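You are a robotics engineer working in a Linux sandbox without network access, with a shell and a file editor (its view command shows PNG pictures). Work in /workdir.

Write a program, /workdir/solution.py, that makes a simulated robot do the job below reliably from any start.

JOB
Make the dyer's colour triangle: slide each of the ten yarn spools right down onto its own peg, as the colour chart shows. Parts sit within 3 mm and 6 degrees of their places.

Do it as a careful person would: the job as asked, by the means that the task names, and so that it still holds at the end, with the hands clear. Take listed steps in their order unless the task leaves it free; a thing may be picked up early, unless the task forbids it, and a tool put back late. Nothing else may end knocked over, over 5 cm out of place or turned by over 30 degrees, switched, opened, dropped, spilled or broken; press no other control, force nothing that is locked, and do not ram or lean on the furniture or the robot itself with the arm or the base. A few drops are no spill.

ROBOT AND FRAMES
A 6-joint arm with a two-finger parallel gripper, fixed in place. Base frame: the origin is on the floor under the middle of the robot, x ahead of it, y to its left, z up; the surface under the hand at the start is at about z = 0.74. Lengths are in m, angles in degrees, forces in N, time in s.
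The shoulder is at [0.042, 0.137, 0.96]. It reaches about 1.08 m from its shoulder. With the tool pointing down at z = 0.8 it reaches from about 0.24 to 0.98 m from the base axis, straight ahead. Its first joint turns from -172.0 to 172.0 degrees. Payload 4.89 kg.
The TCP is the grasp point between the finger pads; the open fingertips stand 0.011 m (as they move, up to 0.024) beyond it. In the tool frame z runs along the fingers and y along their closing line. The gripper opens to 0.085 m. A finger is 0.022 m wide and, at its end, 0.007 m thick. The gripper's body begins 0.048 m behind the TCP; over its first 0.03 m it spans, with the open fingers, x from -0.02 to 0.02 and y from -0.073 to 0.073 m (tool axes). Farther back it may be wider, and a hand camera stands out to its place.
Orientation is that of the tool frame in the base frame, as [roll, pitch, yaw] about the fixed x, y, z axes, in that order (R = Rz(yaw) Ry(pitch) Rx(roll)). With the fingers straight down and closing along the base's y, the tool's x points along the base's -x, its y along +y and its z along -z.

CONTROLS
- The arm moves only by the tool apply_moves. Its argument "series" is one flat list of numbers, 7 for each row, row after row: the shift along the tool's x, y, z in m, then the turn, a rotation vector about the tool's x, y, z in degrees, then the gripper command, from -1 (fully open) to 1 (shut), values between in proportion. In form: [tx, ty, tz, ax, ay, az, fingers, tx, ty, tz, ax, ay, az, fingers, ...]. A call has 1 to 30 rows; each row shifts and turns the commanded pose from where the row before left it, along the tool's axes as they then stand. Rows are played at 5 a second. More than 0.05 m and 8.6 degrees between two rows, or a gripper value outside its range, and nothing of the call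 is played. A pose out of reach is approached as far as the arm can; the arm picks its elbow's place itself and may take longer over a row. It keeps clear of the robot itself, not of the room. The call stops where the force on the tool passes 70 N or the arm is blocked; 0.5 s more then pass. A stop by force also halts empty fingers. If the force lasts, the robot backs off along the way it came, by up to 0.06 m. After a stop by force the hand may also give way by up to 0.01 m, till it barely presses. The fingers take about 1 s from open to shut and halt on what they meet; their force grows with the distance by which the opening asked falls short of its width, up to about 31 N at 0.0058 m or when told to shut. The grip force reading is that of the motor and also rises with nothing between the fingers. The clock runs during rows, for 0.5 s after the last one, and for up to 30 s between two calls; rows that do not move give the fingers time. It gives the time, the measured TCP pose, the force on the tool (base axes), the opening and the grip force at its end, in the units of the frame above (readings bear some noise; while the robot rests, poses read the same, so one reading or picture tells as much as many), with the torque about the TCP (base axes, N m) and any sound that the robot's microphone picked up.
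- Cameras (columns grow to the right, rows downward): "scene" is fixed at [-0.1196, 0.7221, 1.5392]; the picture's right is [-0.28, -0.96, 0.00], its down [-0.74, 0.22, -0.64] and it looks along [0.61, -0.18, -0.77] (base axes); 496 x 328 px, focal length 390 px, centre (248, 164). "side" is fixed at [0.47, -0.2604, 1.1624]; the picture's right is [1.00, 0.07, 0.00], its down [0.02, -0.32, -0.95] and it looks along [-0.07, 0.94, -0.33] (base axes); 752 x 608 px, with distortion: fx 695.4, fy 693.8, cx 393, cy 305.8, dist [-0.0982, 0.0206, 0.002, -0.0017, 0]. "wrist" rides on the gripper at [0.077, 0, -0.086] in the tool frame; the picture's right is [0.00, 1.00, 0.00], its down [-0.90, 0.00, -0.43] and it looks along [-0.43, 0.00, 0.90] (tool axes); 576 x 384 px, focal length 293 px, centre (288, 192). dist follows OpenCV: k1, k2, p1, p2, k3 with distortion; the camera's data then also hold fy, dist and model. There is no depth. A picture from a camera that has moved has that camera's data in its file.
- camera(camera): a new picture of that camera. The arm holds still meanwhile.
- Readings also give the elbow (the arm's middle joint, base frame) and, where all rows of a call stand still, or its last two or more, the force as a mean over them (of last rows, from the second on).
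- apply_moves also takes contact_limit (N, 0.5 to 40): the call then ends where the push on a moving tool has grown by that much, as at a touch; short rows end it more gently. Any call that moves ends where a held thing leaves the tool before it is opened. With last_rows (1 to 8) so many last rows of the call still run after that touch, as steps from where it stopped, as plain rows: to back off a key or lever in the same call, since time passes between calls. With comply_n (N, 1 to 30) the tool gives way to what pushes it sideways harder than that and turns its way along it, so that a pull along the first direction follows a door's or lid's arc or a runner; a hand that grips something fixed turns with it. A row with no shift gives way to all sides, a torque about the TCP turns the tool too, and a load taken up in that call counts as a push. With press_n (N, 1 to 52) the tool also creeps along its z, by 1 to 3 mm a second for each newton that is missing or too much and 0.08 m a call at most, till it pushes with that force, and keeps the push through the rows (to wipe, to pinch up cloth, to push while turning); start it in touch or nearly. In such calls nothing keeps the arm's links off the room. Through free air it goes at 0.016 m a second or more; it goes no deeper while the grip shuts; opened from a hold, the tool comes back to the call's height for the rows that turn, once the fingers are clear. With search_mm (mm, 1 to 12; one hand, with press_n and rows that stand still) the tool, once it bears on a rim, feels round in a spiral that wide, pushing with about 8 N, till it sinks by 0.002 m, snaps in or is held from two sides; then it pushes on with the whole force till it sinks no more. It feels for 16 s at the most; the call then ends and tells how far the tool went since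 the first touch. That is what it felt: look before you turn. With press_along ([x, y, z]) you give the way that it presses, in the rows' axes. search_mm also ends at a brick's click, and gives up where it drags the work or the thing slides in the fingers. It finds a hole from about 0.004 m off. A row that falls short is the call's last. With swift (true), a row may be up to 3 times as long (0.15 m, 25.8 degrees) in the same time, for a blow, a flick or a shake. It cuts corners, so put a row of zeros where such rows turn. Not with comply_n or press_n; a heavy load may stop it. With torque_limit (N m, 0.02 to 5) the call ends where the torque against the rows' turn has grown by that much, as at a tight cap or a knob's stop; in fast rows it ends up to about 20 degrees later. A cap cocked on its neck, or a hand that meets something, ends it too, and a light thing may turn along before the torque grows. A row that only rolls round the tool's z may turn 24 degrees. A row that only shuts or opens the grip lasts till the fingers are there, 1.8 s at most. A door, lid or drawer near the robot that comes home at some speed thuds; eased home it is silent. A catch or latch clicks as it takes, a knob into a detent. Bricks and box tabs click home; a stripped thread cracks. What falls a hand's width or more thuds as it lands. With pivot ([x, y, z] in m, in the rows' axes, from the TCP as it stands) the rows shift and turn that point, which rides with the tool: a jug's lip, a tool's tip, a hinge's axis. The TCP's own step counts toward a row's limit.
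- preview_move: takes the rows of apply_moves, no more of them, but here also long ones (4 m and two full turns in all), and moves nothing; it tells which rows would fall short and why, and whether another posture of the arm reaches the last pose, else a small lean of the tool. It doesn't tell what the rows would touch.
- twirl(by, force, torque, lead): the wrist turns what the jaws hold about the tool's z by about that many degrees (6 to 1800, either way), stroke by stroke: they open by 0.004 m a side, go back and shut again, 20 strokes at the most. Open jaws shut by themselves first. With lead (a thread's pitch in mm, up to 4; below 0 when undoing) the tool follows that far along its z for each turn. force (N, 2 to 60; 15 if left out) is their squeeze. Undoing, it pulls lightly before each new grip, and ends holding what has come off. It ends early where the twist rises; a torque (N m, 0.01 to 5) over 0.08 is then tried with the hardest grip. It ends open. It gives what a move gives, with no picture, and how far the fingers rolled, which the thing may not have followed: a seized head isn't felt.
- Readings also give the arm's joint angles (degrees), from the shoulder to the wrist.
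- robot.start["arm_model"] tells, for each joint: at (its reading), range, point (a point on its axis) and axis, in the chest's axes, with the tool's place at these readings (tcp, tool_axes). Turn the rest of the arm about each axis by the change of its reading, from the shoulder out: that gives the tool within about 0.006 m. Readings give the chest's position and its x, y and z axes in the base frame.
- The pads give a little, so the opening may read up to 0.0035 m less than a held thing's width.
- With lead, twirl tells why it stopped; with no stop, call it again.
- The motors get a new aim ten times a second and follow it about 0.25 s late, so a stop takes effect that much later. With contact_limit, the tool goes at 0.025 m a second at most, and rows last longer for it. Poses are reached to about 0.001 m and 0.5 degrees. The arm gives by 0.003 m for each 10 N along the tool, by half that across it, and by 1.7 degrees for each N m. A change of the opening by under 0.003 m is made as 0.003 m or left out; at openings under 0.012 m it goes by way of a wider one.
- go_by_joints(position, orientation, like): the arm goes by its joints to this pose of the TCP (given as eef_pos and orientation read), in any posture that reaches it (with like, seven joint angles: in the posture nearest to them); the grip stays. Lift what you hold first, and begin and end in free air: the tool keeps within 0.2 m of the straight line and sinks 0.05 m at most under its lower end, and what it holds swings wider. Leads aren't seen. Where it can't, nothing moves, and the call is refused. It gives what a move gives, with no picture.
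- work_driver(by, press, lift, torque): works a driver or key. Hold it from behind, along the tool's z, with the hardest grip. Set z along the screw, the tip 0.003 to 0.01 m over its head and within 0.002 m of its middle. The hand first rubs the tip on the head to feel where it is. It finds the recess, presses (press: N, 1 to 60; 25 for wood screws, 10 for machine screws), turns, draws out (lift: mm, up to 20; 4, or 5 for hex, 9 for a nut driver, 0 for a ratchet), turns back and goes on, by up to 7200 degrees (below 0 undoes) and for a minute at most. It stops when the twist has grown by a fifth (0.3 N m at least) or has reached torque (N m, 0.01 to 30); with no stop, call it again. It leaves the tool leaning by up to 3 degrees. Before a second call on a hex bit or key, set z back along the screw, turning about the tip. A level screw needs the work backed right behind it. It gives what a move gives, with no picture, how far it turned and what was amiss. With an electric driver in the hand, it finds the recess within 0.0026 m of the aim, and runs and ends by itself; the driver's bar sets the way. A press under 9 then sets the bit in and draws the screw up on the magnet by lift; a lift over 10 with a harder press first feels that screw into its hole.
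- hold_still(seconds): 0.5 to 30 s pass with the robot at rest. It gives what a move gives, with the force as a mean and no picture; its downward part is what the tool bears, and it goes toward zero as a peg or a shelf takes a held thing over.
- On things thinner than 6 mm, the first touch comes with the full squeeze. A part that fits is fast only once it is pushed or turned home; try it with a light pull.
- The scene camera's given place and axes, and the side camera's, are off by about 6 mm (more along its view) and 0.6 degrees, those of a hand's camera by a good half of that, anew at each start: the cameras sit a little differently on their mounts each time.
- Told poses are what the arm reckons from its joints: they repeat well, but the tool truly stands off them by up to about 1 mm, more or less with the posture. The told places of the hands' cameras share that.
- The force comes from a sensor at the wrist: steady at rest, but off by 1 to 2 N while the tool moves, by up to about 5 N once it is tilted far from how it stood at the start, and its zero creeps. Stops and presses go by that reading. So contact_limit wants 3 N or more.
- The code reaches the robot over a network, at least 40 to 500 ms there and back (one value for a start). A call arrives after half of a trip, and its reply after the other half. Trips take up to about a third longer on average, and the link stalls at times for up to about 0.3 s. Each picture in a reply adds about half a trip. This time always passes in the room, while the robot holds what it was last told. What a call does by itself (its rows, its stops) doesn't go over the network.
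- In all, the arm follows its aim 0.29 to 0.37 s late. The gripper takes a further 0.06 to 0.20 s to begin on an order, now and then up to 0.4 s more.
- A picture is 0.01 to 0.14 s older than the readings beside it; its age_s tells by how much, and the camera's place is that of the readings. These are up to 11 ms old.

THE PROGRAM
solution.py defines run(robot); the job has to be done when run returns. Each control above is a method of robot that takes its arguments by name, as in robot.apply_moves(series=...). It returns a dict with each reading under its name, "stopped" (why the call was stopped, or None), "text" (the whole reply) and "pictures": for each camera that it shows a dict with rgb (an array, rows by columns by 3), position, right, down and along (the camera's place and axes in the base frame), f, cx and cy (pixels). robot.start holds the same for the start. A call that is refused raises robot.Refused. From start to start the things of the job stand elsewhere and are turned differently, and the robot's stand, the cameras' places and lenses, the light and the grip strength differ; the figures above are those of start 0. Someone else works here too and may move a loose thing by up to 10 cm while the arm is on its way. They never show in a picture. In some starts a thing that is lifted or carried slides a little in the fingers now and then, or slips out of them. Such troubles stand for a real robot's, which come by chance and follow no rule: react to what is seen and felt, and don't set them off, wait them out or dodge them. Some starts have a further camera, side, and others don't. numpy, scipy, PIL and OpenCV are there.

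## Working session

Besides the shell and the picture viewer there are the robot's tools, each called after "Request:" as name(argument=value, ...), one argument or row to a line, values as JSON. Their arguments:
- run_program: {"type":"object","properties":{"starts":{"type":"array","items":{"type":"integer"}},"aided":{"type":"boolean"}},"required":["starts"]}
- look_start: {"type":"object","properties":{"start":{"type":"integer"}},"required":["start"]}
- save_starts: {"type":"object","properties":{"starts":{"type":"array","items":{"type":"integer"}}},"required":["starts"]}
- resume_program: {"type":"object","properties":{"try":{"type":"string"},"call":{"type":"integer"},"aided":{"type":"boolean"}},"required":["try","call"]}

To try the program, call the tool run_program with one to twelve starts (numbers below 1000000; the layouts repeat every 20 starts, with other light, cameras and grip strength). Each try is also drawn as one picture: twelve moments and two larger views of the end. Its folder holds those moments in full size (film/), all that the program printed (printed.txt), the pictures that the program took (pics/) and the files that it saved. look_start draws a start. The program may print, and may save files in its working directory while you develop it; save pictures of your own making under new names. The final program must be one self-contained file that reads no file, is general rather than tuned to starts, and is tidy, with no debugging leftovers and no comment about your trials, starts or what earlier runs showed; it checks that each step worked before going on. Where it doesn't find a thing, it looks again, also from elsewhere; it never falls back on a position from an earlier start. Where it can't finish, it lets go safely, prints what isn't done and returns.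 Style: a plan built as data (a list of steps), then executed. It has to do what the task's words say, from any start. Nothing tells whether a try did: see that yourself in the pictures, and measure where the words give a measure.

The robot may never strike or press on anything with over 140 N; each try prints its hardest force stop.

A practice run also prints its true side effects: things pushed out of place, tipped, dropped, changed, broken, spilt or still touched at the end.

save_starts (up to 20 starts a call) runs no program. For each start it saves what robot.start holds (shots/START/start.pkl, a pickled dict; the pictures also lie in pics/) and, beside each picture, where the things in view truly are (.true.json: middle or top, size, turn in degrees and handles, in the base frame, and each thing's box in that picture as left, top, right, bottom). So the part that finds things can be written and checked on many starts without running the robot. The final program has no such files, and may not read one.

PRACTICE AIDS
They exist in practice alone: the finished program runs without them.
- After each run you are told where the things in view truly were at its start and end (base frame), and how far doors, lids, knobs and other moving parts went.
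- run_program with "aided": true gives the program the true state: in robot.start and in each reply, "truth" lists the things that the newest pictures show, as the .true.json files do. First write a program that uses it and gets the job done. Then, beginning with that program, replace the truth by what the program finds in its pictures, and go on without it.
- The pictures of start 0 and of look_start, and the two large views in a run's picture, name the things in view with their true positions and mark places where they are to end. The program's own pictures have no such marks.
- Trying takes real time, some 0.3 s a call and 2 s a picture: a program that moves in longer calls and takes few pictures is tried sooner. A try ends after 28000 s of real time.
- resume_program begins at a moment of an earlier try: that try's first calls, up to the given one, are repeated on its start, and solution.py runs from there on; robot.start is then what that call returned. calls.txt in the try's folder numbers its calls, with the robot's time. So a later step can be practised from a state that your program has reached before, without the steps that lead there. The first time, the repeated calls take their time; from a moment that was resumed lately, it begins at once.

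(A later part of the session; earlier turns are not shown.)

View /workdir/tmp/o.png

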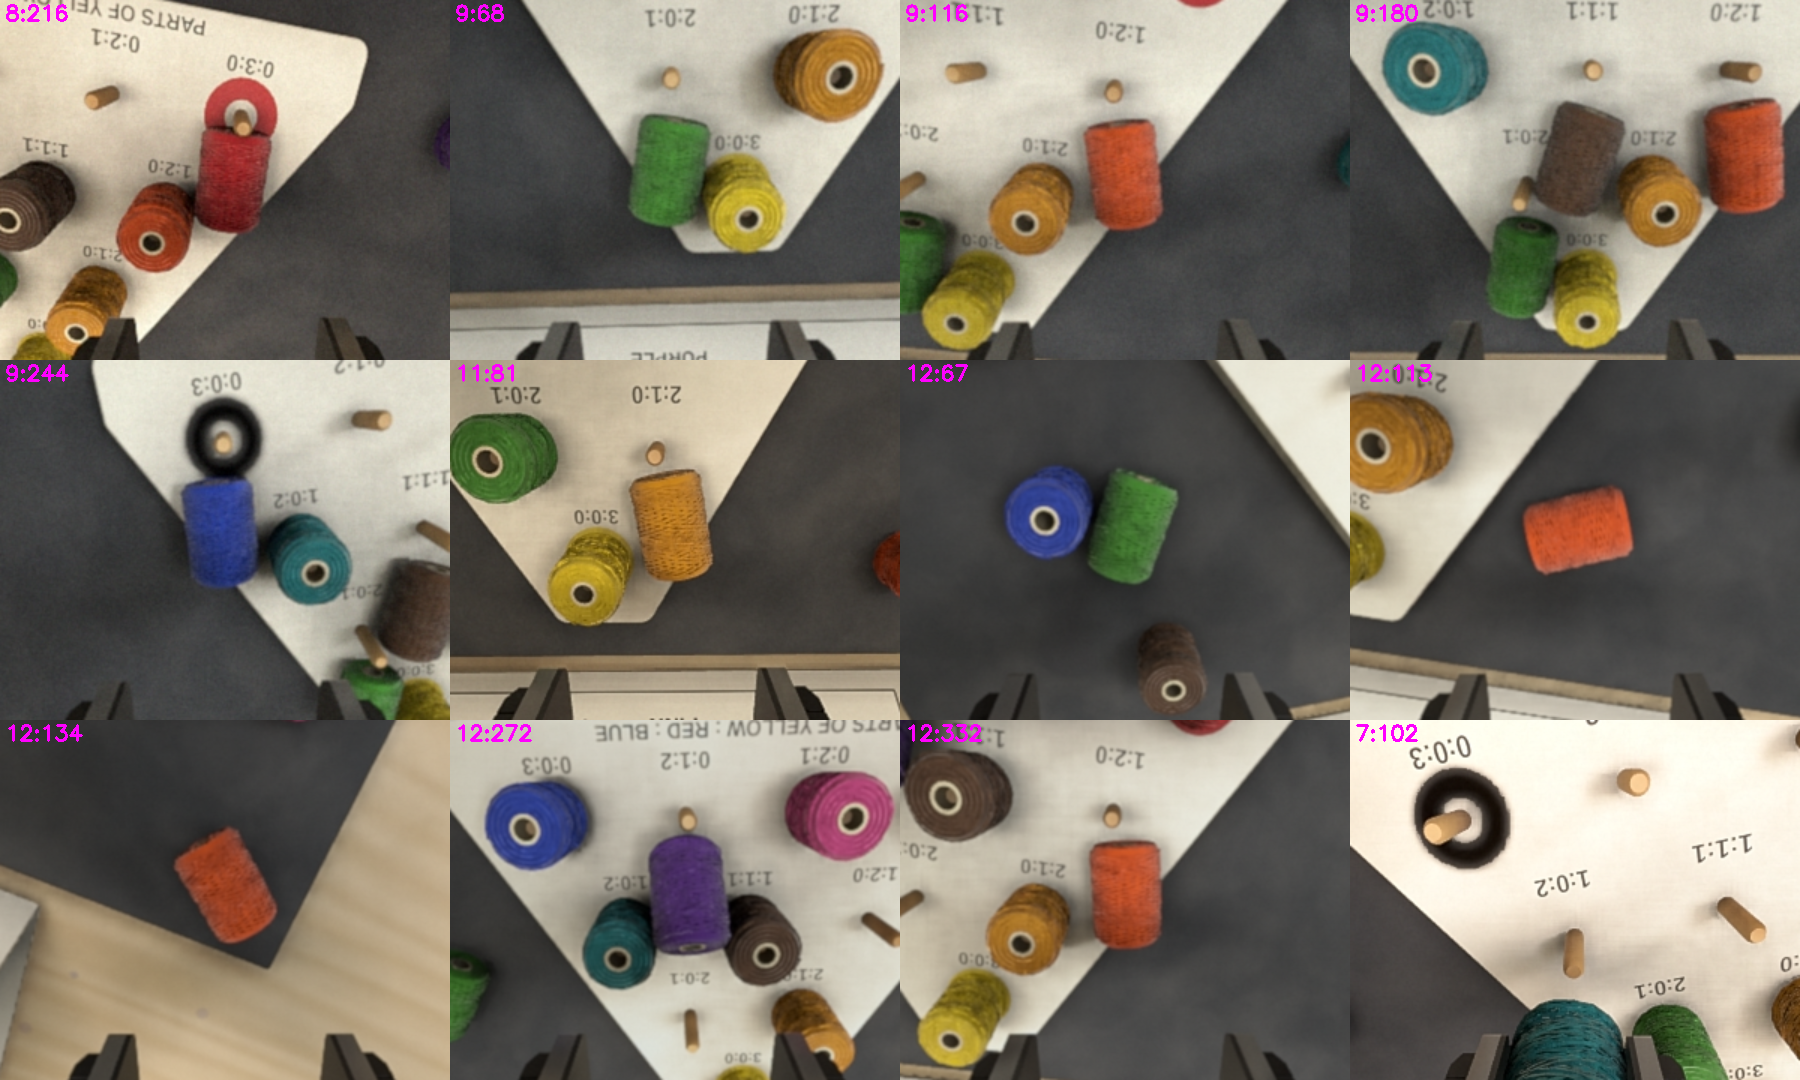

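```bash
cd /workdir && wc -l src/main.py && sed -n 1,480p src/main.py
```

```text
1335 src/main.py
"""Slides ten yarn spools onto the pegs of the dyer's colour triangle."""
from collections import Counter
from dataclasses import dataclass, replace
from functools import cached_property
from itertools import islice

import cv2
import numpy as np
from scipy.optimize import least_squares, minimize
from scipy.spatial.transform import Rotation

# ---------------------------------------------------------------- the things

CHART = (("yellow",), ("gold", "green"), ("orange", "brown", "teal"), ("red", "pink", "purple", "blue"))
# colour: hue, its tolerance (degrees), least and greatest saturation
YARN = {"yellow": (51, 9, .52, 2), "gold": (35, 8, .58, 2), "green": (105, 25, .28, 2), "orange": (15, 9, .57, 2),
        "brown": (24, 8, .24, .57), "teal": (180, 22, .28, 2), "red": (359, 9, .45, 2), "pink": (335, 14, .36, 2),
        "purple": (271, 20, .27, 2), "blue": (231, 18, .36, 2)}
COLOURS = list(YARN)

TABLE_Z, MAT_THICKNESS, BOARD_THICKNESS = 0.74, 0.009, 0.018
MAT_OUTLINE = np.array([[-.34, -.16], [.34, -.16], [.34, .16], [-.34, .16]])
BOARD_OUTLINE = np.array([[-.1495, -.0985], [.1495, -.0985], [.1495, -.0693], [.0249, .1472], [-.0249, .1472],
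                          [-.1495, -.0693]])
PEG_PITCH, PEG_RADIUS, PEG_HEIGHT = 0.064, 0.004, 0.036
SPOOL_RADIUS, SPOOL_END_RADIUS, SPOOL_LENGTH = 0.0166, 0.015, 0.046
CORE_RADIUS, BORE_RADIUS = 0.0053, 0.00433
RINGED, RING_RADIUS = ("yellow", "red", "blue"), 0.018      # rings printed round the corner pegs
CHART_WIDTH, CHART_HEIGHT, CHART_LEAN = 0.42, 0.268, np.radians(27)
LATTICE = {colour: np.array([k - row / 2, (2 - row) * 3 ** .5 / 2])
           for row, colours in enumerate(CHART) for k, colour in enumerate(colours)}

UP = np.array([0., 0., 1.])


def unit(v):
    return v / np.maximum(np.linalg.norm(v, axis=-1, keepdims=True), 1e-12)


def wrap(degrees):
    return (degrees + 180) % 360 - 180


def bearing(v):
    return np.degrees(np.arctan2(v[1], v[0]))


def level(degrees):
    return np.array([np.cos(np.radians(degrees)), np.sin(np.radians(degrees)), 0.])


def circle(axis, count):
    """Unit vectors all round an axis."""
    first = unit(np.cross(axis, np.eye(3)[np.argmin(np.abs(axis))]))
    angles = np.linspace(0, 2 * np.pi, count, endpoint=False)[:, None]
    return np.cos(angles) * first + np.sin(angles) * np.cross(axis, first)


@dataclass(frozen=True)
class Frame:
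    """The place of a thing that stands level."""
    x: float
    y: float
    z: float
    yaw: float

    @property
    def origin(self):
        return np.array([self.x, self.y, self.z])

    @property
    def axes(self):
        return np.array([level(self.yaw), level(self.yaw + 90), UP])

    def to_base(self, points):
        points = np.asarray(points, float)
        return points @ self.axes[:points.shape[-1]] + self.origin

    def to_local(self, points):
        return (points - self.origin) @ self.axes.T


def peg_foot(board, colour):
    return board.to_base(LATTICE[colour] * PEG_PITCH)


def chart_disc(colour):
    """The middle of a colour's disc, from the middle of the chart's front foot."""
    across, up = LATTICE[colour] * [.0755, .0704] + [0, .136]
    return np.array([across, up * np.sin(CHART_LEAN), up * np.cos(CHART_LEAN)])


def outside(outline, points):
    """How far points lie outside a convex, anticlockwise outline."""
    along = unit(np.roll(outline, -1, 0) - outline)
    normals = np.c_[along[:, 1], -along[:, 0]]
    return (points[..., :2] @ normals.T - (normals * outline).sum(1)).max(-1)


@dataclass(frozen=True)
class Spool:
    centre: np.ndarray
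    axis: np.ndarray

    @property
    def top(self):
        return self.centre + self.axis * SPOOL_LENGTH / 2

    @property
    def foot(self):
        return self.centre - self.axis * SPOOL_LENGTH / 2

    @property
    def upright(self):
        return self.axis[2] > .995

    def hull(self):
        round_ = circle(self.axis, 20)
        rings = ((-.5, SPOOL_END_RADIUS), (-.38, SPOOL_RADIUS), (.38, SPOOL_RADIUS), (.5, SPOOL_END_RADIUS))
        return np.vstack([self.centre + self.axis * SPOOL_LENGTH * at + round_ * radius for at, radius in rings])


def standing(foot):
    return Spool(foot + UP * SPOOL_LENGTH / 2, UP)


# ---------------------------------------------------------------- pictures

FINGER_ROW = 212    # rows of the wrist picture above this one never show the fingers


def camera_turn(picture):
    return Rotation.from_matrix(np.array([picture[key] for key in ("right", "down", "along")]).T)


class View:
    """A picture with its camera; trim corrects the camera's seat (shift, turn), white its colour cast."""

    def __init__(self, picture, trim=np.zeros(6), white=np.ones(3)):
        self.picture = picture
        self.rgb = np.asarray(picture["rgb"], np.float32)
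        self.white = np.float32(white)
        self.focal = picture["f"]
        self.middle = np.array([picture["cx"], picture["cy"]]) - .5
        self.seat(trim)

    def seat(self, trim):
        told = camera_turn(self.picture)
        self.origin = np.asarray(self.picture["position"]) + told.apply(trim[:3])
        self.axes = (told * Rotation.from_rotvec(trim[3:])).as_matrix()

    def project(self, points):
        local = (points - self.origin) @ self.axes
        return self.middle + self.focal * local[..., :2] / np.maximum(local[..., 2:], 1e-3)

    def ray(self, pixels):
        flat = (np.asarray(pixels) - self.middle) / self.focal
        return unit(np.concatenate([flat, np.ones_like(flat[..., :1])], -1) @ self.axes.T)

    def on_level(self, pixels, z):
        ray = self.ray(pixels)
        return self.origin + ray * (z - self.origin[2]) / np.minimum(ray[..., 2:], -1e-3)

    def scale(self, point):
        """Pixels to the metre at a point."""
        return self.focal / max((point - self.origin) @ self.axes[:, 2], 1e-3)

    def shows(self, pixels, margin=0, last_row=None):
        rows, columns = self.rgb.shape[:2]
        u, v = pixels[..., 0], pixels[..., 1]
        return (u >= margin) & (u <= columns - 1 - margin) & (v >= margin) & (v <= (last_row or rows - 1) - margin)

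    def silhouette(self, points, grow=0):
        mask = np.zeros(self.rgb.shape[:2], np.uint8)
        hull = cv2.convexHull(np.int32(np.clip(self.project(points), -4000, 4000) * 16))
        cv2.fillConvexPoly(mask, hull, 1, shift=4)
        return (cv2.dilate(mask, np.ones((2 * grow + 1,) * 2)) if grow else mask) > 0

    def plan(self, image, grid, z):
        """The image as it falls on a level grid of points, and where the grid is in view."""
        pixels = self.project(np.dstack([grid, np.full(grid.shape[:2], z)]))
        return sample(image, np.clip(pixels, -9, 9999)), self.shows(pixels)

    @cached_property
    def pale(self):
        """The weakest channel: high on white and cream, low on yarn and on the mat."""
        return self.rgb.min(2)

    @cached_property
    def hsv(self):
        return cv2.cvtColor(cv2.GaussianBlur(self.rgb, (0, 0), .9) / self.white, cv2.COLOR_RGB2HSV)

    @cached_property
    def labels(self):
        """For each pixel the number of its yarn colour, or -1."""
        hue, saturation, value = cv2.split(self.hsv)
        glare = cv2.dilate(self.rgb[..., 0], np.ones((3, 3))) > 252
        hue = hue - 4 * (glare & (hue < 70))
        misfit = np.array([np.where((saturation > least) & (saturation < most), np.abs(wrap(hue - own)) / span, 9)
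                           for own, span, least, most in YARN.values()])
        return np.where((misfit.min(0) < 1) & (value > 12), misfit.argmin(0), -1)

    def dyed(self, colour):
        return np.float32(self.labels == COLOURS.index(colour))


def sample(image, pixels):
    pixels = np.float32(pixels)
    grid = pixels if pixels.ndim == 3 else pixels[None]
    values = cv2.remap(np.float32(image), grid, None, cv2.INTER_LINEAR, borderMode=cv2.BORDER_REPLICATE)
    return values if pixels.ndim == 3 else values[0]


def square_grid(middle, half, cell):
    steps = np.arange(-half, half + cell / 2, cell)
    return np.dstack(np.meshgrid(middle[0] + steps, middle[1] + steps))


def find_along(image, pixels, normals, reach, ridge=False):
    """Where along each normal the image rises most steeply (or has a ridge): offset in pixels, strength."""
    offsets = np.arange(-reach - 2, reach + 2.01, .5)
    profile = sample(image, pixels[:, None] + normals[:, None] * offsets[:, None])
    signal = (profile - profile.min(1, keepdims=True))[:, 1:-1] if ridge else profile[:, 2:] - profile[:, :-2]
    best = 3 + np.argmax(signal[:, 3:-3], 1)
    rows, near = np.arange(len(best))[:, None], best[:, None] + np.arange(-3, 4)
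    peak = signal[rows[:, 0], best]
    weight = np.maximum(signal[rows, near] - (.6 if ridge else .3) * peak[:, None], 1e-6)
    return (weight * offsets[1:-1][near]).sum(1) / weight.sum(1), peak


def image_normals(view, points, tangents, inner):
    """Pixels of contour points and their normals, which point away from the inner point."""
    pixels = view.project(points)
    along = unit(view.project(points + 1e-4 * tangents) - pixels)
    normals = np.c_[along[:, 1], -along[:, 0]]
    return pixels, normals * np.sign(((pixels - view.project(inner)) * normals).sum(1))[:, None]


# ---------------------------------------------------------------- finding the board, the mat and the chart

def match_outline(view, outline, z, middle, half, cell, yaws, sign=1, inner_band=1.):
    """For each yaw the best (score, frame) of an outline that is paler (sign -1: darker) than its surroundings."""
    grid = square_grid(middle, half, cell)
    plan, shown = view.plan(np.log(cv2.GaussianBlur(view.pale, (0, 0), .8) + 15), grid, z)
    plan = np.where(shown, plan, plan[shown].mean() if shown.any() else 0).astype(np.float32)
    patch = square_grid((0, 0), cell * np.ceil((np.linalg.norm(outline, axis=1).max() + .03) / cell), cell)
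    matches = []
    for yaw in yaws:
        beyond = outside(outline, patch @ Frame(0, 0, 0, yaw).axes[:2, :2].T)
        inner, outer = (beyond < 0) & (beyond > -inner_band), (beyond >= 0) & (beyond < .025)
        step = np.float32(inner / inner.sum() - outer / outer.sum()) * sign / 2
        mean, contrast = cv2.filter2D(plan, -1, np.abs(step)), cv2.filter2D(plan, -1, step)
        score = contrast / np.sqrt(np.maximum(cv2.filter2D(plan ** 2, -1, np.abs(step)) - mean ** 2, 0) + .02)
        best = np.unravel_index(np.argmax(score * shown), score.shape)
        matches.append((float(score[best]), Frame(*grid[best], z, yaw)))
    return matches


def board_guesses(view, z, middle, half, cell):
    """Likely places of the board, best first: its outline, with red and yellow at their corners."""
    guesses = []
    near = {colour: cv2.dilate(view.dyed(colour), np.ones((7, 7))) for colour in ("red", "yellow")}
    for score, board in match_outline(view, BOARD_OUTLINE, z, middle, half, cell, range(0, 360, 4)):
        for colour, image in near.items():
            ring = peg_foot(board, colour) + .013 * circle(UP, 8)
            score += .12 * sample(image, view.project(ring)).mean()
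        guesses.append((score, board))
    return sorted(guesses, key=lambda guess: -guess[0])


def find_mat(view, board):
    def best(cell, yaws):
        return max(match_outline(view, MAT_OUTLINE, board.z - BOARD_THICKNESS, board.origin, .55, cell, yaws, -1, .03),
                   key=lambda match: match[0])
    return best(.003, best(.006, range(0, 180, 4))[1].yaw + np.arange(-3, 3.1, .75))[1]


def find_chart(view, board, table_z):
    """The standing chart, by its ten discs: (how many of them were matched, frame)."""
    cell = .005
    grid = square_grid(board.origin, .6, cell)
    plans = {}
    for colour in COLOURS:
        plan, shown = view.plan(view.dyed(colour), grid, table_z + chart_disc(colour)[2])
        plans[colour] = cv2.GaussianBlur(plan * shown, (0, 0), 2)
    matches = []
    for yaw in range(0, 360, 2):
        score = 0
        for colour, plan in plans.items():
            shift = Frame(0, 0, 0, yaw).to_base(chart_disc(colour))[:2] / cell
            score = score + cv2.warpAffine(plan, np.c_[np.eye(2), -shift], plan.shape)
        best = np.unravel_index(np.argmax(score), score.shape)
        matches.append((float(score[best]), Frame(*grid[best], table_z, yaw)))
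    return max(matches, key=lambda match: match[0])


def white_of(view, board):
    """The colour cast, from the grey mat round the board."""
    ring = np.vstack([board.to_base(np.linspace(a, b, 30) * grown) for grown in (1.15, 1.25, 1.35)
                      for a, b in zip(BOARD_OUTLINE, np.roll(BOARD_OUTLINE, -1, 0))])
    pixels = view.project(ring - UP * BOARD_THICKNESS)
    colours = sample(cv2.blur(view.rgb, (5, 5)), pixels)[view.shows(pixels)]
    grey = colours[(colours.min(1) > .75 * colours.max(1)) & (colours.min(1) > 25) & (colours.max(1) < 150)]
    return np.median(grey / grey.mean(1, keepdims=True), 0) if len(grey) > 30 else view.white


# ---------------------------------------------------------------- measuring the board

RIM_BIAS, PEG_BIAS = .5, -.4    # pixels by which white spreads over its dark neighbours


def peg_contour(view, foot):
    round_ = circle(UP, 12)
    towards = (view.origin - foot) * [1, 1, 0]
    facing = round_ @ towards > PEG_RADIUS
    points = [foot + round_ * PEG_RADIUS + np.where(facing, 0, PEG_HEIGHT - .002)[:, None] * UP]
    tangents = [np.cross(UP, round_)]
    if np.linalg.norm(towards) > 5 * PEG_RADIUS:
        heights = np.linspace(.2, .8, 4)[:, None] * PEG_HEIGHT * UP
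        for side in (-1, 1):
            points.append(foot + heights + side * PEG_RADIUS * np.cross(UP, unit(towards)))
            tangents.append(np.tile(UP, (4, 1)))
    return np.vstack(points), np.vstack(tangents), foot + UP * PEG_HEIGHT / 2


def rim_contour(view, board):
    """The stretches of the board's upper rim whose side face is hidden from the camera."""
    corners = board.to_base(BOARD_OUTLINE)
    points, tangents = [], []
    for start, end in zip(corners, np.roll(corners, -1, 0)):
        along, length = unit(end - start), np.linalg.norm(end - start)
        if (view.origin - start) @ np.cross(along, UP) < .01:
            steps = np.linspace(.009, length - .009, max(3, int(length / .01)))[:, None]
            points.append(start + steps * along)
            tangents.append(np.tile(along, (len(steps), 1)))
    return np.vstack(points), np.vstack(tangents), board.origin


class BoardEdges:
    """The board's rim and pegs, matched with the edges of one picture."""

    def __init__(self, view, board, hidden, reach):
        contours = [rim_contour(view, board)] + [peg_contour(view, peg_foot(board, colour)) for colour in COLOURS]
        points = np.vstack([contour[0] for contour in contours])
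        pixels, normals = (np.vstack(part) for part in zip(*(image_normals(view, *contour) for contour in contours)))
        on_rim = np.arange(len(points)) < len(contours[0][0])
        sought = view.shows(pixels, 4, FINGER_ROW + 4) & (sample(hidden, pixels) == 0)
        paler = np.where(on_rim[:, None], -normals, normals)
        offset, slope = find_along(view.rgb[..., 2], pixels, paler, reach)
        found = pixels + offset[:, None] * paler - np.where(on_rim, RIM_BIAS, PEG_BIAS)[:, None] * normals
        good = sought & (slope > 10)
        self.view, self.sought = view, int(sought.sum())
        self.points, self.found, self.normals = board.to_local(points[good]), found[good], normals[good]

    def errors(self, board):
        return ((self.found - self.view.project(board.to_base(self.points))) * self.normals).sum(1)

    def agreement(self, board):
        return (np.abs(self.errors(board)) < 1).sum() / max(self.sought, 10)


def shifted(board, change):
    return Frame(board.x + change[0], board.y + change[1], board.z + change[2], board.yaw + change[3] / .003)


def fit_board(view, board, hidden, reaches=(5, 3, 2), z_weight=3000):
    """Refines the board's place in one picture: (frame, share of its edges that agree)."""
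    height = board.z
    for reach in reaches:
        edges = BoardEdges(view, board, hidden, reach)

        def errors(change):
            moved = shifted(board, change)
            return np.r_[edges.errors(moved), change * 300, (moved.z - height) * z_weight]
        fit = least_squares(errors, np.zeros(4), x_scale=.001, loss="soft_l1" if reach > 3 else "cauchy", f_scale=.5)
        board = shifted(board, fit.x)
    return board, BoardEdges(view, board, hidden, 2).agreement(board)


def fit_trim(sightings, board_z):
    """The wrist camera's true seat from (view, board, hidden) seen from several sides:
    (trim, board, the largest disagreement between the views)."""
    edges = [BoardEdges(view, board, hidden, 2) for view, board, hidden in sightings]
    first = sightings[0][1]

    def errors(q):
        parts = [q[:3] / .006, q[3:6] / .007, [(first.z + q[8] - board_z) / .002], q[10:] / .0006]
        for k, matched in enumerate(edges):
            matched.view.seat(q[:6])
            misses = matched.errors(shifted(first, q[6:10] + q[10 + 4 * k:14 + 4 * k]))
            parts.append(misses / (1 + misses ** 2) ** .25 / .5)
        return np.concatenate(parts)
    q = least_squares(errors, np.zeros(10 + 4 * len(edges)), x_scale=.001).x
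    return q[:6], shifted(first, q[6:10]), np.abs(q[10:]).max()


# ---------------------------------------------------------------- finding and measuring spools

def centre_core(view, top):
    """Refines the middle of an upright spool's core at the given height; None if it is no clean circle."""
    round_ = circle(UP, 24)
    for _ in range(3):
        scale = view.scale(top)
        pixels, normals = image_normals(view, top + round_ * CORE_RADIUS, np.cross(UP, round_), top)
        offset, contrast = find_along(view.pale, pixels, normals, max(1, round(.002 * scale)), ridge=True)
        radial = ((view.on_level(pixels + offset[:, None] * normals, top[2]) - top) * round_).sum(1)
        terms = np.c_[round_[:, :2], np.ones(len(round_))]
        fit = np.linalg.lstsq(terms, radial, rcond=None)[0]
        top = top + np.r_[fit[:2], 0]
    clean = np.median(np.abs(radial - terms @ fit)) < max(.0004, .3 / scale) and np.percentile(contrast, 20) > 6
    return top if clean and .75 < fit[2] / CORE_RADIUS < 1.25 else None


def yarn_colour(view, spool):
    """The colour of the yarn round a spool's core, or None."""
    face = np.vstack([spool.top + radius * circle(spool.axis, 24) for radius in (.009, .011, .013)])
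    pixels = view.project(face)
    if view.shows(pixels).mean() < .7:
        return None
    u, v = np.int32(np.round(pixels[view.shows(pixels)])).T
    if (view.labels[v, u] >= 0).mean() < .6:
        return None
    votes = np.bincount(view.labels[v, u] + 1, minlength=len(COLOURS) + 1)[1:] / len(u)
    body = view.labels[view.silhouette(spool.hull())]
    votes = (votes + .02) * (np.bincount(body + 1, minlength=len(COLOURS) + 1)[1:] / max(len(body), 1))
    return COLOURS[int(np.argmax(votes))]


def find_cores(view, heights):
    """Upright spools by their dark bore in a cream core: a list of (score, colour, middle of the top)."""
    cores = []
    for z in heights:
        above = view.origin[2] - z
        cell = .0008
        grid = square_grid(view.on_level(view.middle, z), min(1.3 * above, .48), cell)
        plan, shown = view.plan(view.pale, grid, z)
        radius = np.linalg.norm(square_grid((0, 0), 12 * cell, cell), axis=2)
        blur = np.hypot(.0008, 1.1 * above / view.focal)
        pattern = np.float32(np.exp(-.5 * ((radius - CORE_RADIUS) / blur) ** 2) + .2 * (radius > CORE_RADIUS))
        score = np.pad(cv2.matchTemplate(plan, pattern, cv2.TM_CCOEFF_NORMED), 12) * shown
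        for peak in zip(*np.nonzero((score > .45) & (score == cv2.dilate(score, np.ones((15, 15)))))):
            top = np.r_[grid[peak], z]
            colour = yarn_colour(view, standing(top - UP * SPOOL_LENGTH))
            top = centre_core(view, top) if colour else None
            if top is not None and view.shows(view.project(top), CORE_RADIUS * view.scale(top)):
                cores.append((float(score[peak]), colour, top))
    return sorted(cores, key=lambda core: -core[0])


def yarn_patches(view, colour, unknown, z):
    """Patches of a yarn colour that are about as large as a spool: their middles at the given height."""
    mask = cv2.morphologyEx(np.uint8(view.dyed(colour) * ~unknown), cv2.MORPH_OPEN, np.ones((4, 4)))
    count, _, boxes, middles = cv2.connectedComponentsWithStats(cv2.morphologyEx(mask, cv2.MORPH_CLOSE, np.ones((5, 5))))
    patches = []
    for k in range(1, count):
        point = view.on_level(middles[k], z)
        area = boxes[k, cv2.CC_STAT_AREA] / view.scale(point) ** 2 * (view.ray(middles[k]) @ view.axes[:, 2])
        if .2 < area / (2 * SPOOL_RADIUS * SPOOL_LENGTH) < 2:
            patches.append(point)
    return patches


class Outline:
    """Compares a spool's silhouette with the yarn that one picture shows round a point."""

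    def __init__(self, view, colour, unknown, point):
        half = int(.05 * view.scale(point))
        self.view, self.corner = view, np.round(view.project(point)) - half
        window = square_grid((half, half), half, 1) + self.corner
        dyed = cv2.morphologyEx(view.dyed(colour), cv2.MORPH_CLOSE, np.ones((3, 3)))
        dyed = sample(cv2.morphologyEx(dyed, cv2.MORPH_OPEN, np.ones((3, 3))), window)
        self.known = view.shows(window) & (sample(unknown, window) == 0)
        self.yarn = dyed * self.known

    def cover(self, points):
        mask = np.zeros(self.yarn.shape, np.uint8)
        corners = np.clip(self.view.project(points) - self.corner, -2000, 2000)
        return cv2.fillConvexPoly(mask, cv2.convexHull(np.int32(corners * 16)), 255, cv2.LINE_AA, 4) / np.float32(255)

    def overlap(self, spool):
```

```bash
cd /workdir && sed -n 480,900p src/main.py
```

```text
    def overlap(self, spool):
        near_end = spool.top if (self.view.origin - spool.centre) @ spool.axis > 0 else spool.foot
        counted = self.known * (1 - self.cover(near_end + circle(spool.axis, 10) * 1.3 * CORE_RADIUS))
        model = self.cover(spool.hull()) * counted
        both = (model * self.yarn).sum()
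        return both / (model.sum() + (self.yarn * counted).sum() - both + 1)


def fit_outlines(outlines, guesses, build, steps):
    """The spool, built from its parameters, that covers the yarn best: (spool, overlap)."""
    def misfit(q):
        spool = build(q)
        return 1 - np.mean([outline.overlap(spool) for outline in outlines])

    def refine(q):
        simplex = q + np.vstack([np.zeros(len(q)), np.diag(steps)])
        return minimize(misfit, q, method="Nelder-Mead", options={"initial_simplex": simplex, "maxfev": 45 * len(q)})
    best = refine(min(map(refine, sorted(np.array(guesses), key=misfit)[:3]), key=lambda fit: fit.fun).x)
    return build(best.x), 1 - best.fun


def loose_spool(q):
    """A spool from its middle, the bearing of its axis and the axis's rise."""
    axis = level(q[3]) * np.cos(np.radians(q[4])) + UP * np.sin(np.radians(q[4]))
    return Spool(np.array(q[:3]), axis if axis[2] >= 0 else -axis)


def gripped_spool(q):
    """A spool in the tool's frame from its middle and its swing between the pads."""
    return Spool(np.array(q[:3]), np.array([np.sin(q[3] / .03), 0, -np.cos(q[3] / .03)]))


def fit_gripped(view, pose, held):
    """Refines a spool under the hand by the edge of its bore, whose size tells the distance, and by its lower rim:
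    (spool in the tool's frame, whether the bore was clear, whether the rim was)."""
    q = first = np.r_[held.centre, .03 * np.arctan2(held.axis[0], -held.axis[2])]
    for reach in (4, 3, 2):
        spool = pose.carry(gripped_spool(q))
        bore_round, rim_round = circle(spool.axis, 32), circle(spool.axis, 72)
        rim_round = rim_round[rim_round @ pose.axes[:, 0] > .7]
        points = np.vstack([spool.top + bore_round * BORE_RADIUS, spool.foot + rim_round * SPOOL_END_RADIUS])
        on_bore = np.arange(len(points)) < len(bore_round)
        pixels, normals = image_normals(view, points, np.cross(spool.axis, np.vstack([bore_round, rim_round])), spool.top)
        offset, slope = find_along(view.pale, pixels, normals, reach)
        found, sharp = pixels + offset[:, None] * normals, slope > np.where(on_bore, 4, 12)
        local = (points - pose.position) @ pose.axes

        def errors(new, old=q):
            turn = Rotation.from_rotvec([0, (old[3] - new[3]) / .03, 0])
            moved = pose.to_base(turn.apply(local - old[:3]) + new[:3])
            misses = ((found - view.project(moved)) * normals).sum(1) * sharp
            return np.r_[misses * np.where(on_bore, 1, .3), (new - first) * [100, 50, 50, 300]]
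        q = least_squares(errors, q, x_scale=.001, loss="soft_l1", f_scale=.3).x
        close = sharp & (np.abs(errors(q)[:-4]) < .45)
    return gripped_spool(q), close[on_bore].mean() > .8, close[~on_bore].sum() >= 7


# ---------------------------------------------------------------- the arm

FULL_OPENING, OPENING = 0.085, 0.052
CAMERA = np.array([.077, 0, -.086])
GRIP_DEPTH = 0.011              # of the TCP under an upright spool's top
TILT_RANGE = (-42, 54)          # beyond these the hand's cameras come too near the table


class Trouble(Exception):
    """A step did not work out; it may be tried again after a fresh look."""


@dataclass(frozen=True)
class Pose:
    """The tool points down; its camera looks towards heading, and tilt leans the wrist that way."""
    position: np.ndarray
    heading: float
    tilt: float = 0.

    @property
    def axes(self):
        return Rotation.from_euler("ZY", [self.heading, self.tilt + 180], degrees=True).as_matrix()

    def to_base(self, points):
        return points @ self.axes.T + self.position

    def carry(self, held):
        return Spool(self.to_base(held.centre), self.axes @ held.axis)

    def take(self, spool):
        axis = spool.axis @ self.axes
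        return Spool((spool.centre - self.position) @ self.axes, axis if axis[2] < 0 else -axis)

    def raised(self, by):
        return replace(self, position=self.position + UP * by)


def posed(local, target, heading, tilt=0.):
    """The pose that brings a point of the tool's frame to the target."""
    return Pose(target - Pose(target, heading, tilt).axes @ local, heading, tilt)


def viewpoint(target, heading, distance, slant, tilt=0.):
    """The pose from which the wrist camera sees the target, slant degrees off the tool's axis."""
    ray = np.array([-np.sin(np.radians(slant)), 0, np.cos(np.radians(slant))])
    return posed(CAMERA + ray * distance, target, heading, tilt)


def tilt_to_stand(held):
    return float(np.degrees(np.arctan2(held.axis[0], -held.axis[2])))


def between(start, end, step, turn):
    """Poses from start to end; the heading turns the way that keeps the last joint off its stops."""
    outwards = bearing(start.position)
    swing = wrap(bearing(end.position) - outwards)
    swing += wrap(end.heading - bearing(end.position)) - wrap(start.heading - outwards)
    lean = end.tilt - start.tilt
    count = int(max(1, np.ceil(np.linalg.norm(end.position - start.position) / step), np.ceil(np.hypot(swing, lean) / turn)))
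    return [Pose(start.position + (end.position - start.position) * share, start.heading + swing * share,
                 start.tilt + lean * share) for share in np.arange(1, count + 1) / count]


def box_edges(low, high):
    counts = np.int32(np.ceil(np.abs(np.subtract(high, low)) / .012)) + 1
    index = np.indices(counts).reshape(3, -1).T
    index = index[((index == 0) | (index == counts - 1)).sum(1) >= 2]
    return low + index / (counts - 1) * np.subtract(high, low)


def hand_points(opening):
    """Points on the edges of the fingers, the gripper and its cameras, in the tool's frame."""
    inner, tip = opening / 2, .024 - .013 * (opening / FULL_OPENING) ** 2
    finger = np.vstack([box_edges((-.011, inner, tip - .038), (.011, inner + .008, tip)),
                        box_edges((-.007, inner, tip - .038), (.007, inner + .014, tip - .008)),
                        box_edges((-.018, inner, -.06), (.018, inner + .03, tip - .04))])
    return np.vstack([finger, finger * [1, -1, 1],
                      box_edges((-.02, -.073, -.09), (.02, .073, -.048)),
                      box_edges((-.04, -.04, -.19), (.04, .04, -.08)),
                      box_edges((.066, -.02, -.118), (.106, .02, -.078)),
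                      box_edges((-.062, -.025, -.118), (-.033, .025, -.079))])


def wrist_points(pose):
    """Middles of the wrist's housings."""
    middle = pose.to_base(np.array([0, 0, -.242]))
    reach = middle[:2] - [.06, 0]
    side = level(bearing(reach) + 90 - np.degrees(np.arcsin(min(1, .137 / np.linalg.norm(reach)))))
    second = middle + .1 * unit(np.cross(side, pose.axes[:, 2]))
    return np.array([middle, second, second - .065 * side, second - .13 * side])


class Arm:
    """Moves the tool between poses and keeps track of the pose that was last commanded."""

    def __init__(self, robot):
        self.robot, self.opening = robot, FULL_OPENING
        self.read(robot.start)
        self.aim = self.pose
        picture = robot.start["pictures"]["wrist"]
        to_camera = camera_turn(picture).inv()
        self.mount_turn, self.mount_shift = to_camera * self.turn, to_camera.apply(self.position - picture["position"])

    def read(self, reading):
        self.reading, self.position = reading, np.array(reading["eef_pos"], float)
        self.turn = Rotation.from_euler("xyz", reading["orientation"], degrees=True)

    def picture(self):
        """A wrist picture; its camera's place also tells where the tool has settled."""
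        picture = self.robot.camera(camera="wrist")["pictures"]["wrist"]
        turn = camera_turn(picture)
        self.turn, self.position = turn * self.mount_turn, picture["position"] + turn.apply(self.mount_shift)
        return picture

    @property
    def pose(self):
        _, across, along = self.turn.as_matrix().T
        heading = bearing(across) - 90
        return Pose(self.position, wrap(heading), np.degrees(np.arctan2(-along @ level(heading), -along[2])))

    def path(self, stops, step=.045, turn=8.):
        poses = [self.aim]
        for stop in stops:
            poses += between(poses[-1], stop, step, turn)
        return poses

    def rows(self, poses):
        grip = 1 - 2 * self.opening / FULL_OPENING
        return [[*(new.position - old.position) @ old.axes,
                 *Rotation.from_matrix(old.axes.T @ new.axes).as_rotvec(degrees=True), grip]
                for old, new in zip(poses, poses[1:])]

    def reaches(self, stops):
        try:
            reply = self.robot.preview_move(series=np.ravel(self.rows(self.path(stops, .25, 40.))).tolist())
        except self.robot.Refused:
            return False
        return "short" not in reply["text"]

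    def play(self, rows, goal, **guards):
        """Plays rows; the aim is then the goal, drawn a little towards the reading, or the reading if far off."""
        self.read(self.robot.apply_moves(series=np.ravel(rows).tolist(), **guards))
        now = self.pose
        miss, twist, lean = now.position - goal.position, wrap(now.heading - goal.heading), now.tilt - goal.tilt
        arrived = np.linalg.norm(miss) < .003 and max(abs(twist), abs(lean)) < 1.5
        share = np.where(np.abs(miss) < .0015, .2, 1.)
        turn_share = .2 if max(abs(twist), abs(lean)) < .7 else 1.
        self.aim = Pose(goal.position + miss * share, goal.heading + twist * turn_share, goal.tilt + lean * turn_share)
        return arrived and not self.reading["stopped"]

    def go(self, *stops, step=.045, **guards):
        """Moves through the stops; False if the arm was stopped or fell short."""
        poses = self.path(stops, step)
        for first in range(0, len(poses) - 1, 30):
            part = poses[first:first + 31]
            if not self.play(self.rows(part), part[-1], **guards):
                return False
        return True

    def set_fingers(self, opening):
        self.opening = opening
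        self.play(self.rows([self.aim, self.aim]), self.aim)

    def feel_in(self):
        """Feels round under a light push until what the tool holds sinks in."""
        down = (-UP @ self.aim.axes).tolist()
        self.play(self.rows([self.aim] * 6), self.aim, press_n=9, search_mm=4, press_along=down)

    @property
    def holds(self):
        return self.opening == 0 and .026 < self.reading["grip_width"] < .039


# ---------------------------------------------------------------- what stands where

class World:
    def __init__(self):
        self.board = self.mat = self.chart = None
        self.spools = {}        # colour: where it was last seen, unless it is in the hand

    @property
    def levels(self):
        """Heights of the board, the mat and the table."""
        return self.board.z - np.cumsum([0, BOARD_THICKNESS, MAT_THICKNESS])

    def floor(self, point):
        if outside(BOARD_OUTLINE, self.board.to_local(point)) < .004:
            return self.levels[0]
        return self.levels[1 if outside(MAT_OUTLINE, self.mat.to_local(point)) < .002 else 2]

    def floor_gap(self, points):
        gaps = [points[:, 2] - self.levels[2]]
        for frame, outline in ((self.board, BOARD_OUTLINE), (self.mat, MAT_OUTLINE)):
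            local = frame.to_local(points)
            gaps.append(np.maximum(outside(outline, local), local[:, 2]))
        return np.min(gaps)

    def gap(self, points, ignore=None):
        """The least distance of the points from the pegs, the spools and the chart."""
        bodies = [(peg_foot(self.board, colour), UP, PEG_RADIUS, PEG_HEIGHT) for colour in COLOURS]
        bodies += [(spool.centre, spool.axis, SPOOL_RADIUS, SPOOL_LENGTH / 2)
                   for colour, spool in self.spools.items() if colour != ignore]
        middles, axes, radii, halves = (np.array(part) for part in zip(*bodies))
        offsets = points[:, None] - middles
        along = (offsets * axes).sum(2)
        across = np.sqrt(np.maximum((offsets ** 2).sum(2) - along ** 2, 0))
        gap = np.maximum(across - radii, np.abs(along) - halves).min()
        if self.chart:
            x, y, z = self.chart.to_local(points).T
            face = z * np.sin(CHART_LEAN) - y * np.cos(CHART_LEAN)
            gap = min(gap, np.max([face, np.abs(x) - CHART_WIDTH / 2, z - CHART_HEIGHT], 0).min() - .006)
        return gap

    def room(self, pose, opening, ignore=None, held=None):
        """The least distance of the hand, the wrist and a held spool from things; negative if under a surface."""
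        hand, wrist = pose.to_base(hand_points(opening)), wrist_points(pose)
        if self.floor_gap(hand) < .0015 or self.floor_gap(wrist) < .075:
            return -1.
        if held:
            hand = np.vstack([hand, pose.carry(held).hull()])
        return min(self.gap(hand, ignore), self.gap(wrist, ignore) - .065)

    def seated(self, colour):
        spool = self.spools.get(colour)
        return bool(spool and spool.upright and np.linalg.norm(spool.foot - peg_foot(self.board, colour)) < .0025)

    def in_way(self, colour):
        """The other spools that stand or lie where this colour has to go."""
        foot = peg_foot(self.board, colour)
        return [other for other, spool in self.spools.items()
                if other != colour and np.linalg.norm((spool.hull() - foot)[:, :2], axis=1).min() < SPOOL_RADIUS + .012]

    def hidden(self, view, but=None):
        """The part of a picture that known spools take up."""
        mask = np.zeros(view.pale.shape, bool)
        for colour, spool in self.spools.items():
            if colour != but and view.shows(view.project(spool.centre), -60):
                mask |= view.silhouette(spool.hull(), 3)
        return mask

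    def lookalikes(self, view, colour):
        """The part of a picture where this colour may be hidden or may be something other than its spool."""
        mask = self.hidden(view, colour) & (view.labels != COLOURS.index(colour))
        for name in COLOURS:
            foot = peg_foot(self.board, name)
            mask |= view.silhouette(np.vstack([foot + UP * z + PEG_RADIUS * circle(UP, 8) for z in (0, PEG_HEIGHT)]), 1)
        if colour in RINGED:
            mask |= view.silhouette(peg_foot(self.board, colour) + RING_RADIUS * circle(UP, 16), 2)
        if self.chart:
            face = self.chart.to_base(chart_disc(colour))
            normal = self.chart.to_base([0, -np.cos(CHART_LEAN), np.sin(CHART_LEAN)]) - self.chart.origin
            mask |= view.silhouette(face + .036 * circle(normal, 12))
        return mask

    def note_cores(self, view, skip=None):
        """Enters the upright spools that a picture shows and returns their colours."""
        seen = set()
        for _, colour, top in find_cores(view, self.levels[:2] + SPOOL_LENGTH):
            pixel = view.project(top)
            printed = np.linalg.norm(view.on_level(pixel, self.board.z) - peg_foot(self.board, colour)) < .008
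            if colour in seen or colour == skip or (printed and colour in RINGED):
                continue
            tops = [view.on_level(pixel, z + SPOOL_LENGTH) for z in self.levels]
            top = min(tops, key=lambda top: abs(top[2] - SPOOL_LENGTH - self.floor(top)))
            self.spools[colour] = standing(top - UP * SPOOL_LENGTH)
            seen.add(colour)
        return seen


# ---------------------------------------------------------------- the job

class Dyer:
    def __init__(self, robot):
        self.robot, self.arm, self.world = robot, Arm(robot), World()
        self.trim, self.white = np.zeros(6), np.array([1.05, 1., .95])
        self.holding = self.held = None     # the colour in the hand, and that spool in the tool's frame

    # ---- looking and moving

    def look(self):
        return View(self.arm.picture(), self.trim, self.white)

    def go(self, *stops, **options):
        arrived = self.arm.go(*stops, **options)
        self.check_grip()
        if not arrived:
            raise Trouble(f"the arm did not arrive ({self.arm.reading['stopped'] or 'out of reach'})")

    def check_grip(self):
        if self.holding and not self.arm.holds:
            colour, self.holding, self.held = self.holding, None, None
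            raise Trouble(f"the {colour} spool left the fingers")

    def room(self, pose, ignore=None):
        opening = 2 * SPOOL_RADIUS if self.holding else self.arm.opening
        return self.world.room(pose, opening, ignore, self.held)

    def route(self, goal):
        """Stops that lead to the goal: up, across and down, as low as is clear; None if none is."""
        start = self.arm.aim
        lowest = max(min(start.position[2], goal.position[2]), self.world.board.z + .096)
        for height in lowest + np.array([0, .04, .08, .14, .22]):
            ends = [pose.raised(max(0, height - pose.position[2])) for pose in (start, goal)]
            if all(self.room(pose) > .008 for pose in ends[:1] + between(*ends, .025, 12.)):
                stops = [stop for stop, pose in zip(ends, (start, goal)) if stop.position[2] > pose.position[2] + 1e-4]
                return stops + [goal]
        return None

    def travel(self, goals, then=lambda goal: []):
        """Goes to the first goal that has a clear route and, with the stops after it, is in reach."""
        for goal in goals:
            stops = self.route(goal)
            if stops and self.arm.reaches(stops + then(goal)):
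                self.go(*stops)
                return goal
        raise Trouble("no clear way there")

    def headings(self, point, span=90, step=15):
        """Headings at a point, those nearest to straight outwards first."""
        return [bearing(point) + turn for turn in sorted(range(-span, span + 1, step), key=abs)]

    def look_at(self, point, distance, slant, turn=0, tilts=(0, -15, -30)):
        poses = (viewpoint(point, heading + turn, distance * farther, slant, tilt) for farther in (1, 1.4)
                 for heading in self.headings(point, 60, 30) for tilt in tilts)
        self.travel(pose for pose in poses if self.room(pose) > .015)
        return self.look()

    def look_from_high(self, point, turn=0, distance=.5, tilt=0.):
        """A picture from above everything on the table."""
        for lower in (0, .06, .12):
            pose = viewpoint(point, bearing(point) + turn, distance - lower, 13, tilt)
            start = self.arm.aim.raised(max(0, min(pose.position[2], point[2] + .3) - self.arm.aim.position[2]))
            if self.arm.reaches([start, pose]):
                self.go(start, pose)
                return self.look()
        return None

    # ---- the board

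    def board_in(self, view, near):
        """The board as a picture from high above shows it, or None."""
        z = self.world.board.z if self.world.board else near[2]
        weight = 3000 if self.world.board else 100
        for score, guess in board_guesses(view, z, near, .5, .004)[:4]:
            hidden = np.zeros(view.pale.shape, bool)
            if self.world.mat:
                for colour in COLOURS:
                    if self.world.seated(colour):
                        hidden |= view.silhouette(standing(peg_foot(guess, colour)).hull(), 2)
            board, agreement = fit_board(view, guess, hidden, (6, 4, 3, 2), weight)
            if score > .6 and agreement > .5:
                return board
        return None

    def board_places(self):
        """Where to look for the board: as the scene camera suggests, then all round the arm."""
        z = TABLE_Z + MAT_THICKNESS + BOARD_THICKNESS
        picture = self.robot.start["pictures"]["scene"]
        for _ in range(2):
            yield board_guesses(View(picture, white=self.white), z, (.35, .1), .85, .007)[0][1].origin
            picture = self.robot.camera(camera="scene")["pictures"]["scene"]
        for angle in (0, 40, 80, -40, -80):
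            yield .62 * level(angle) + UP * z
```

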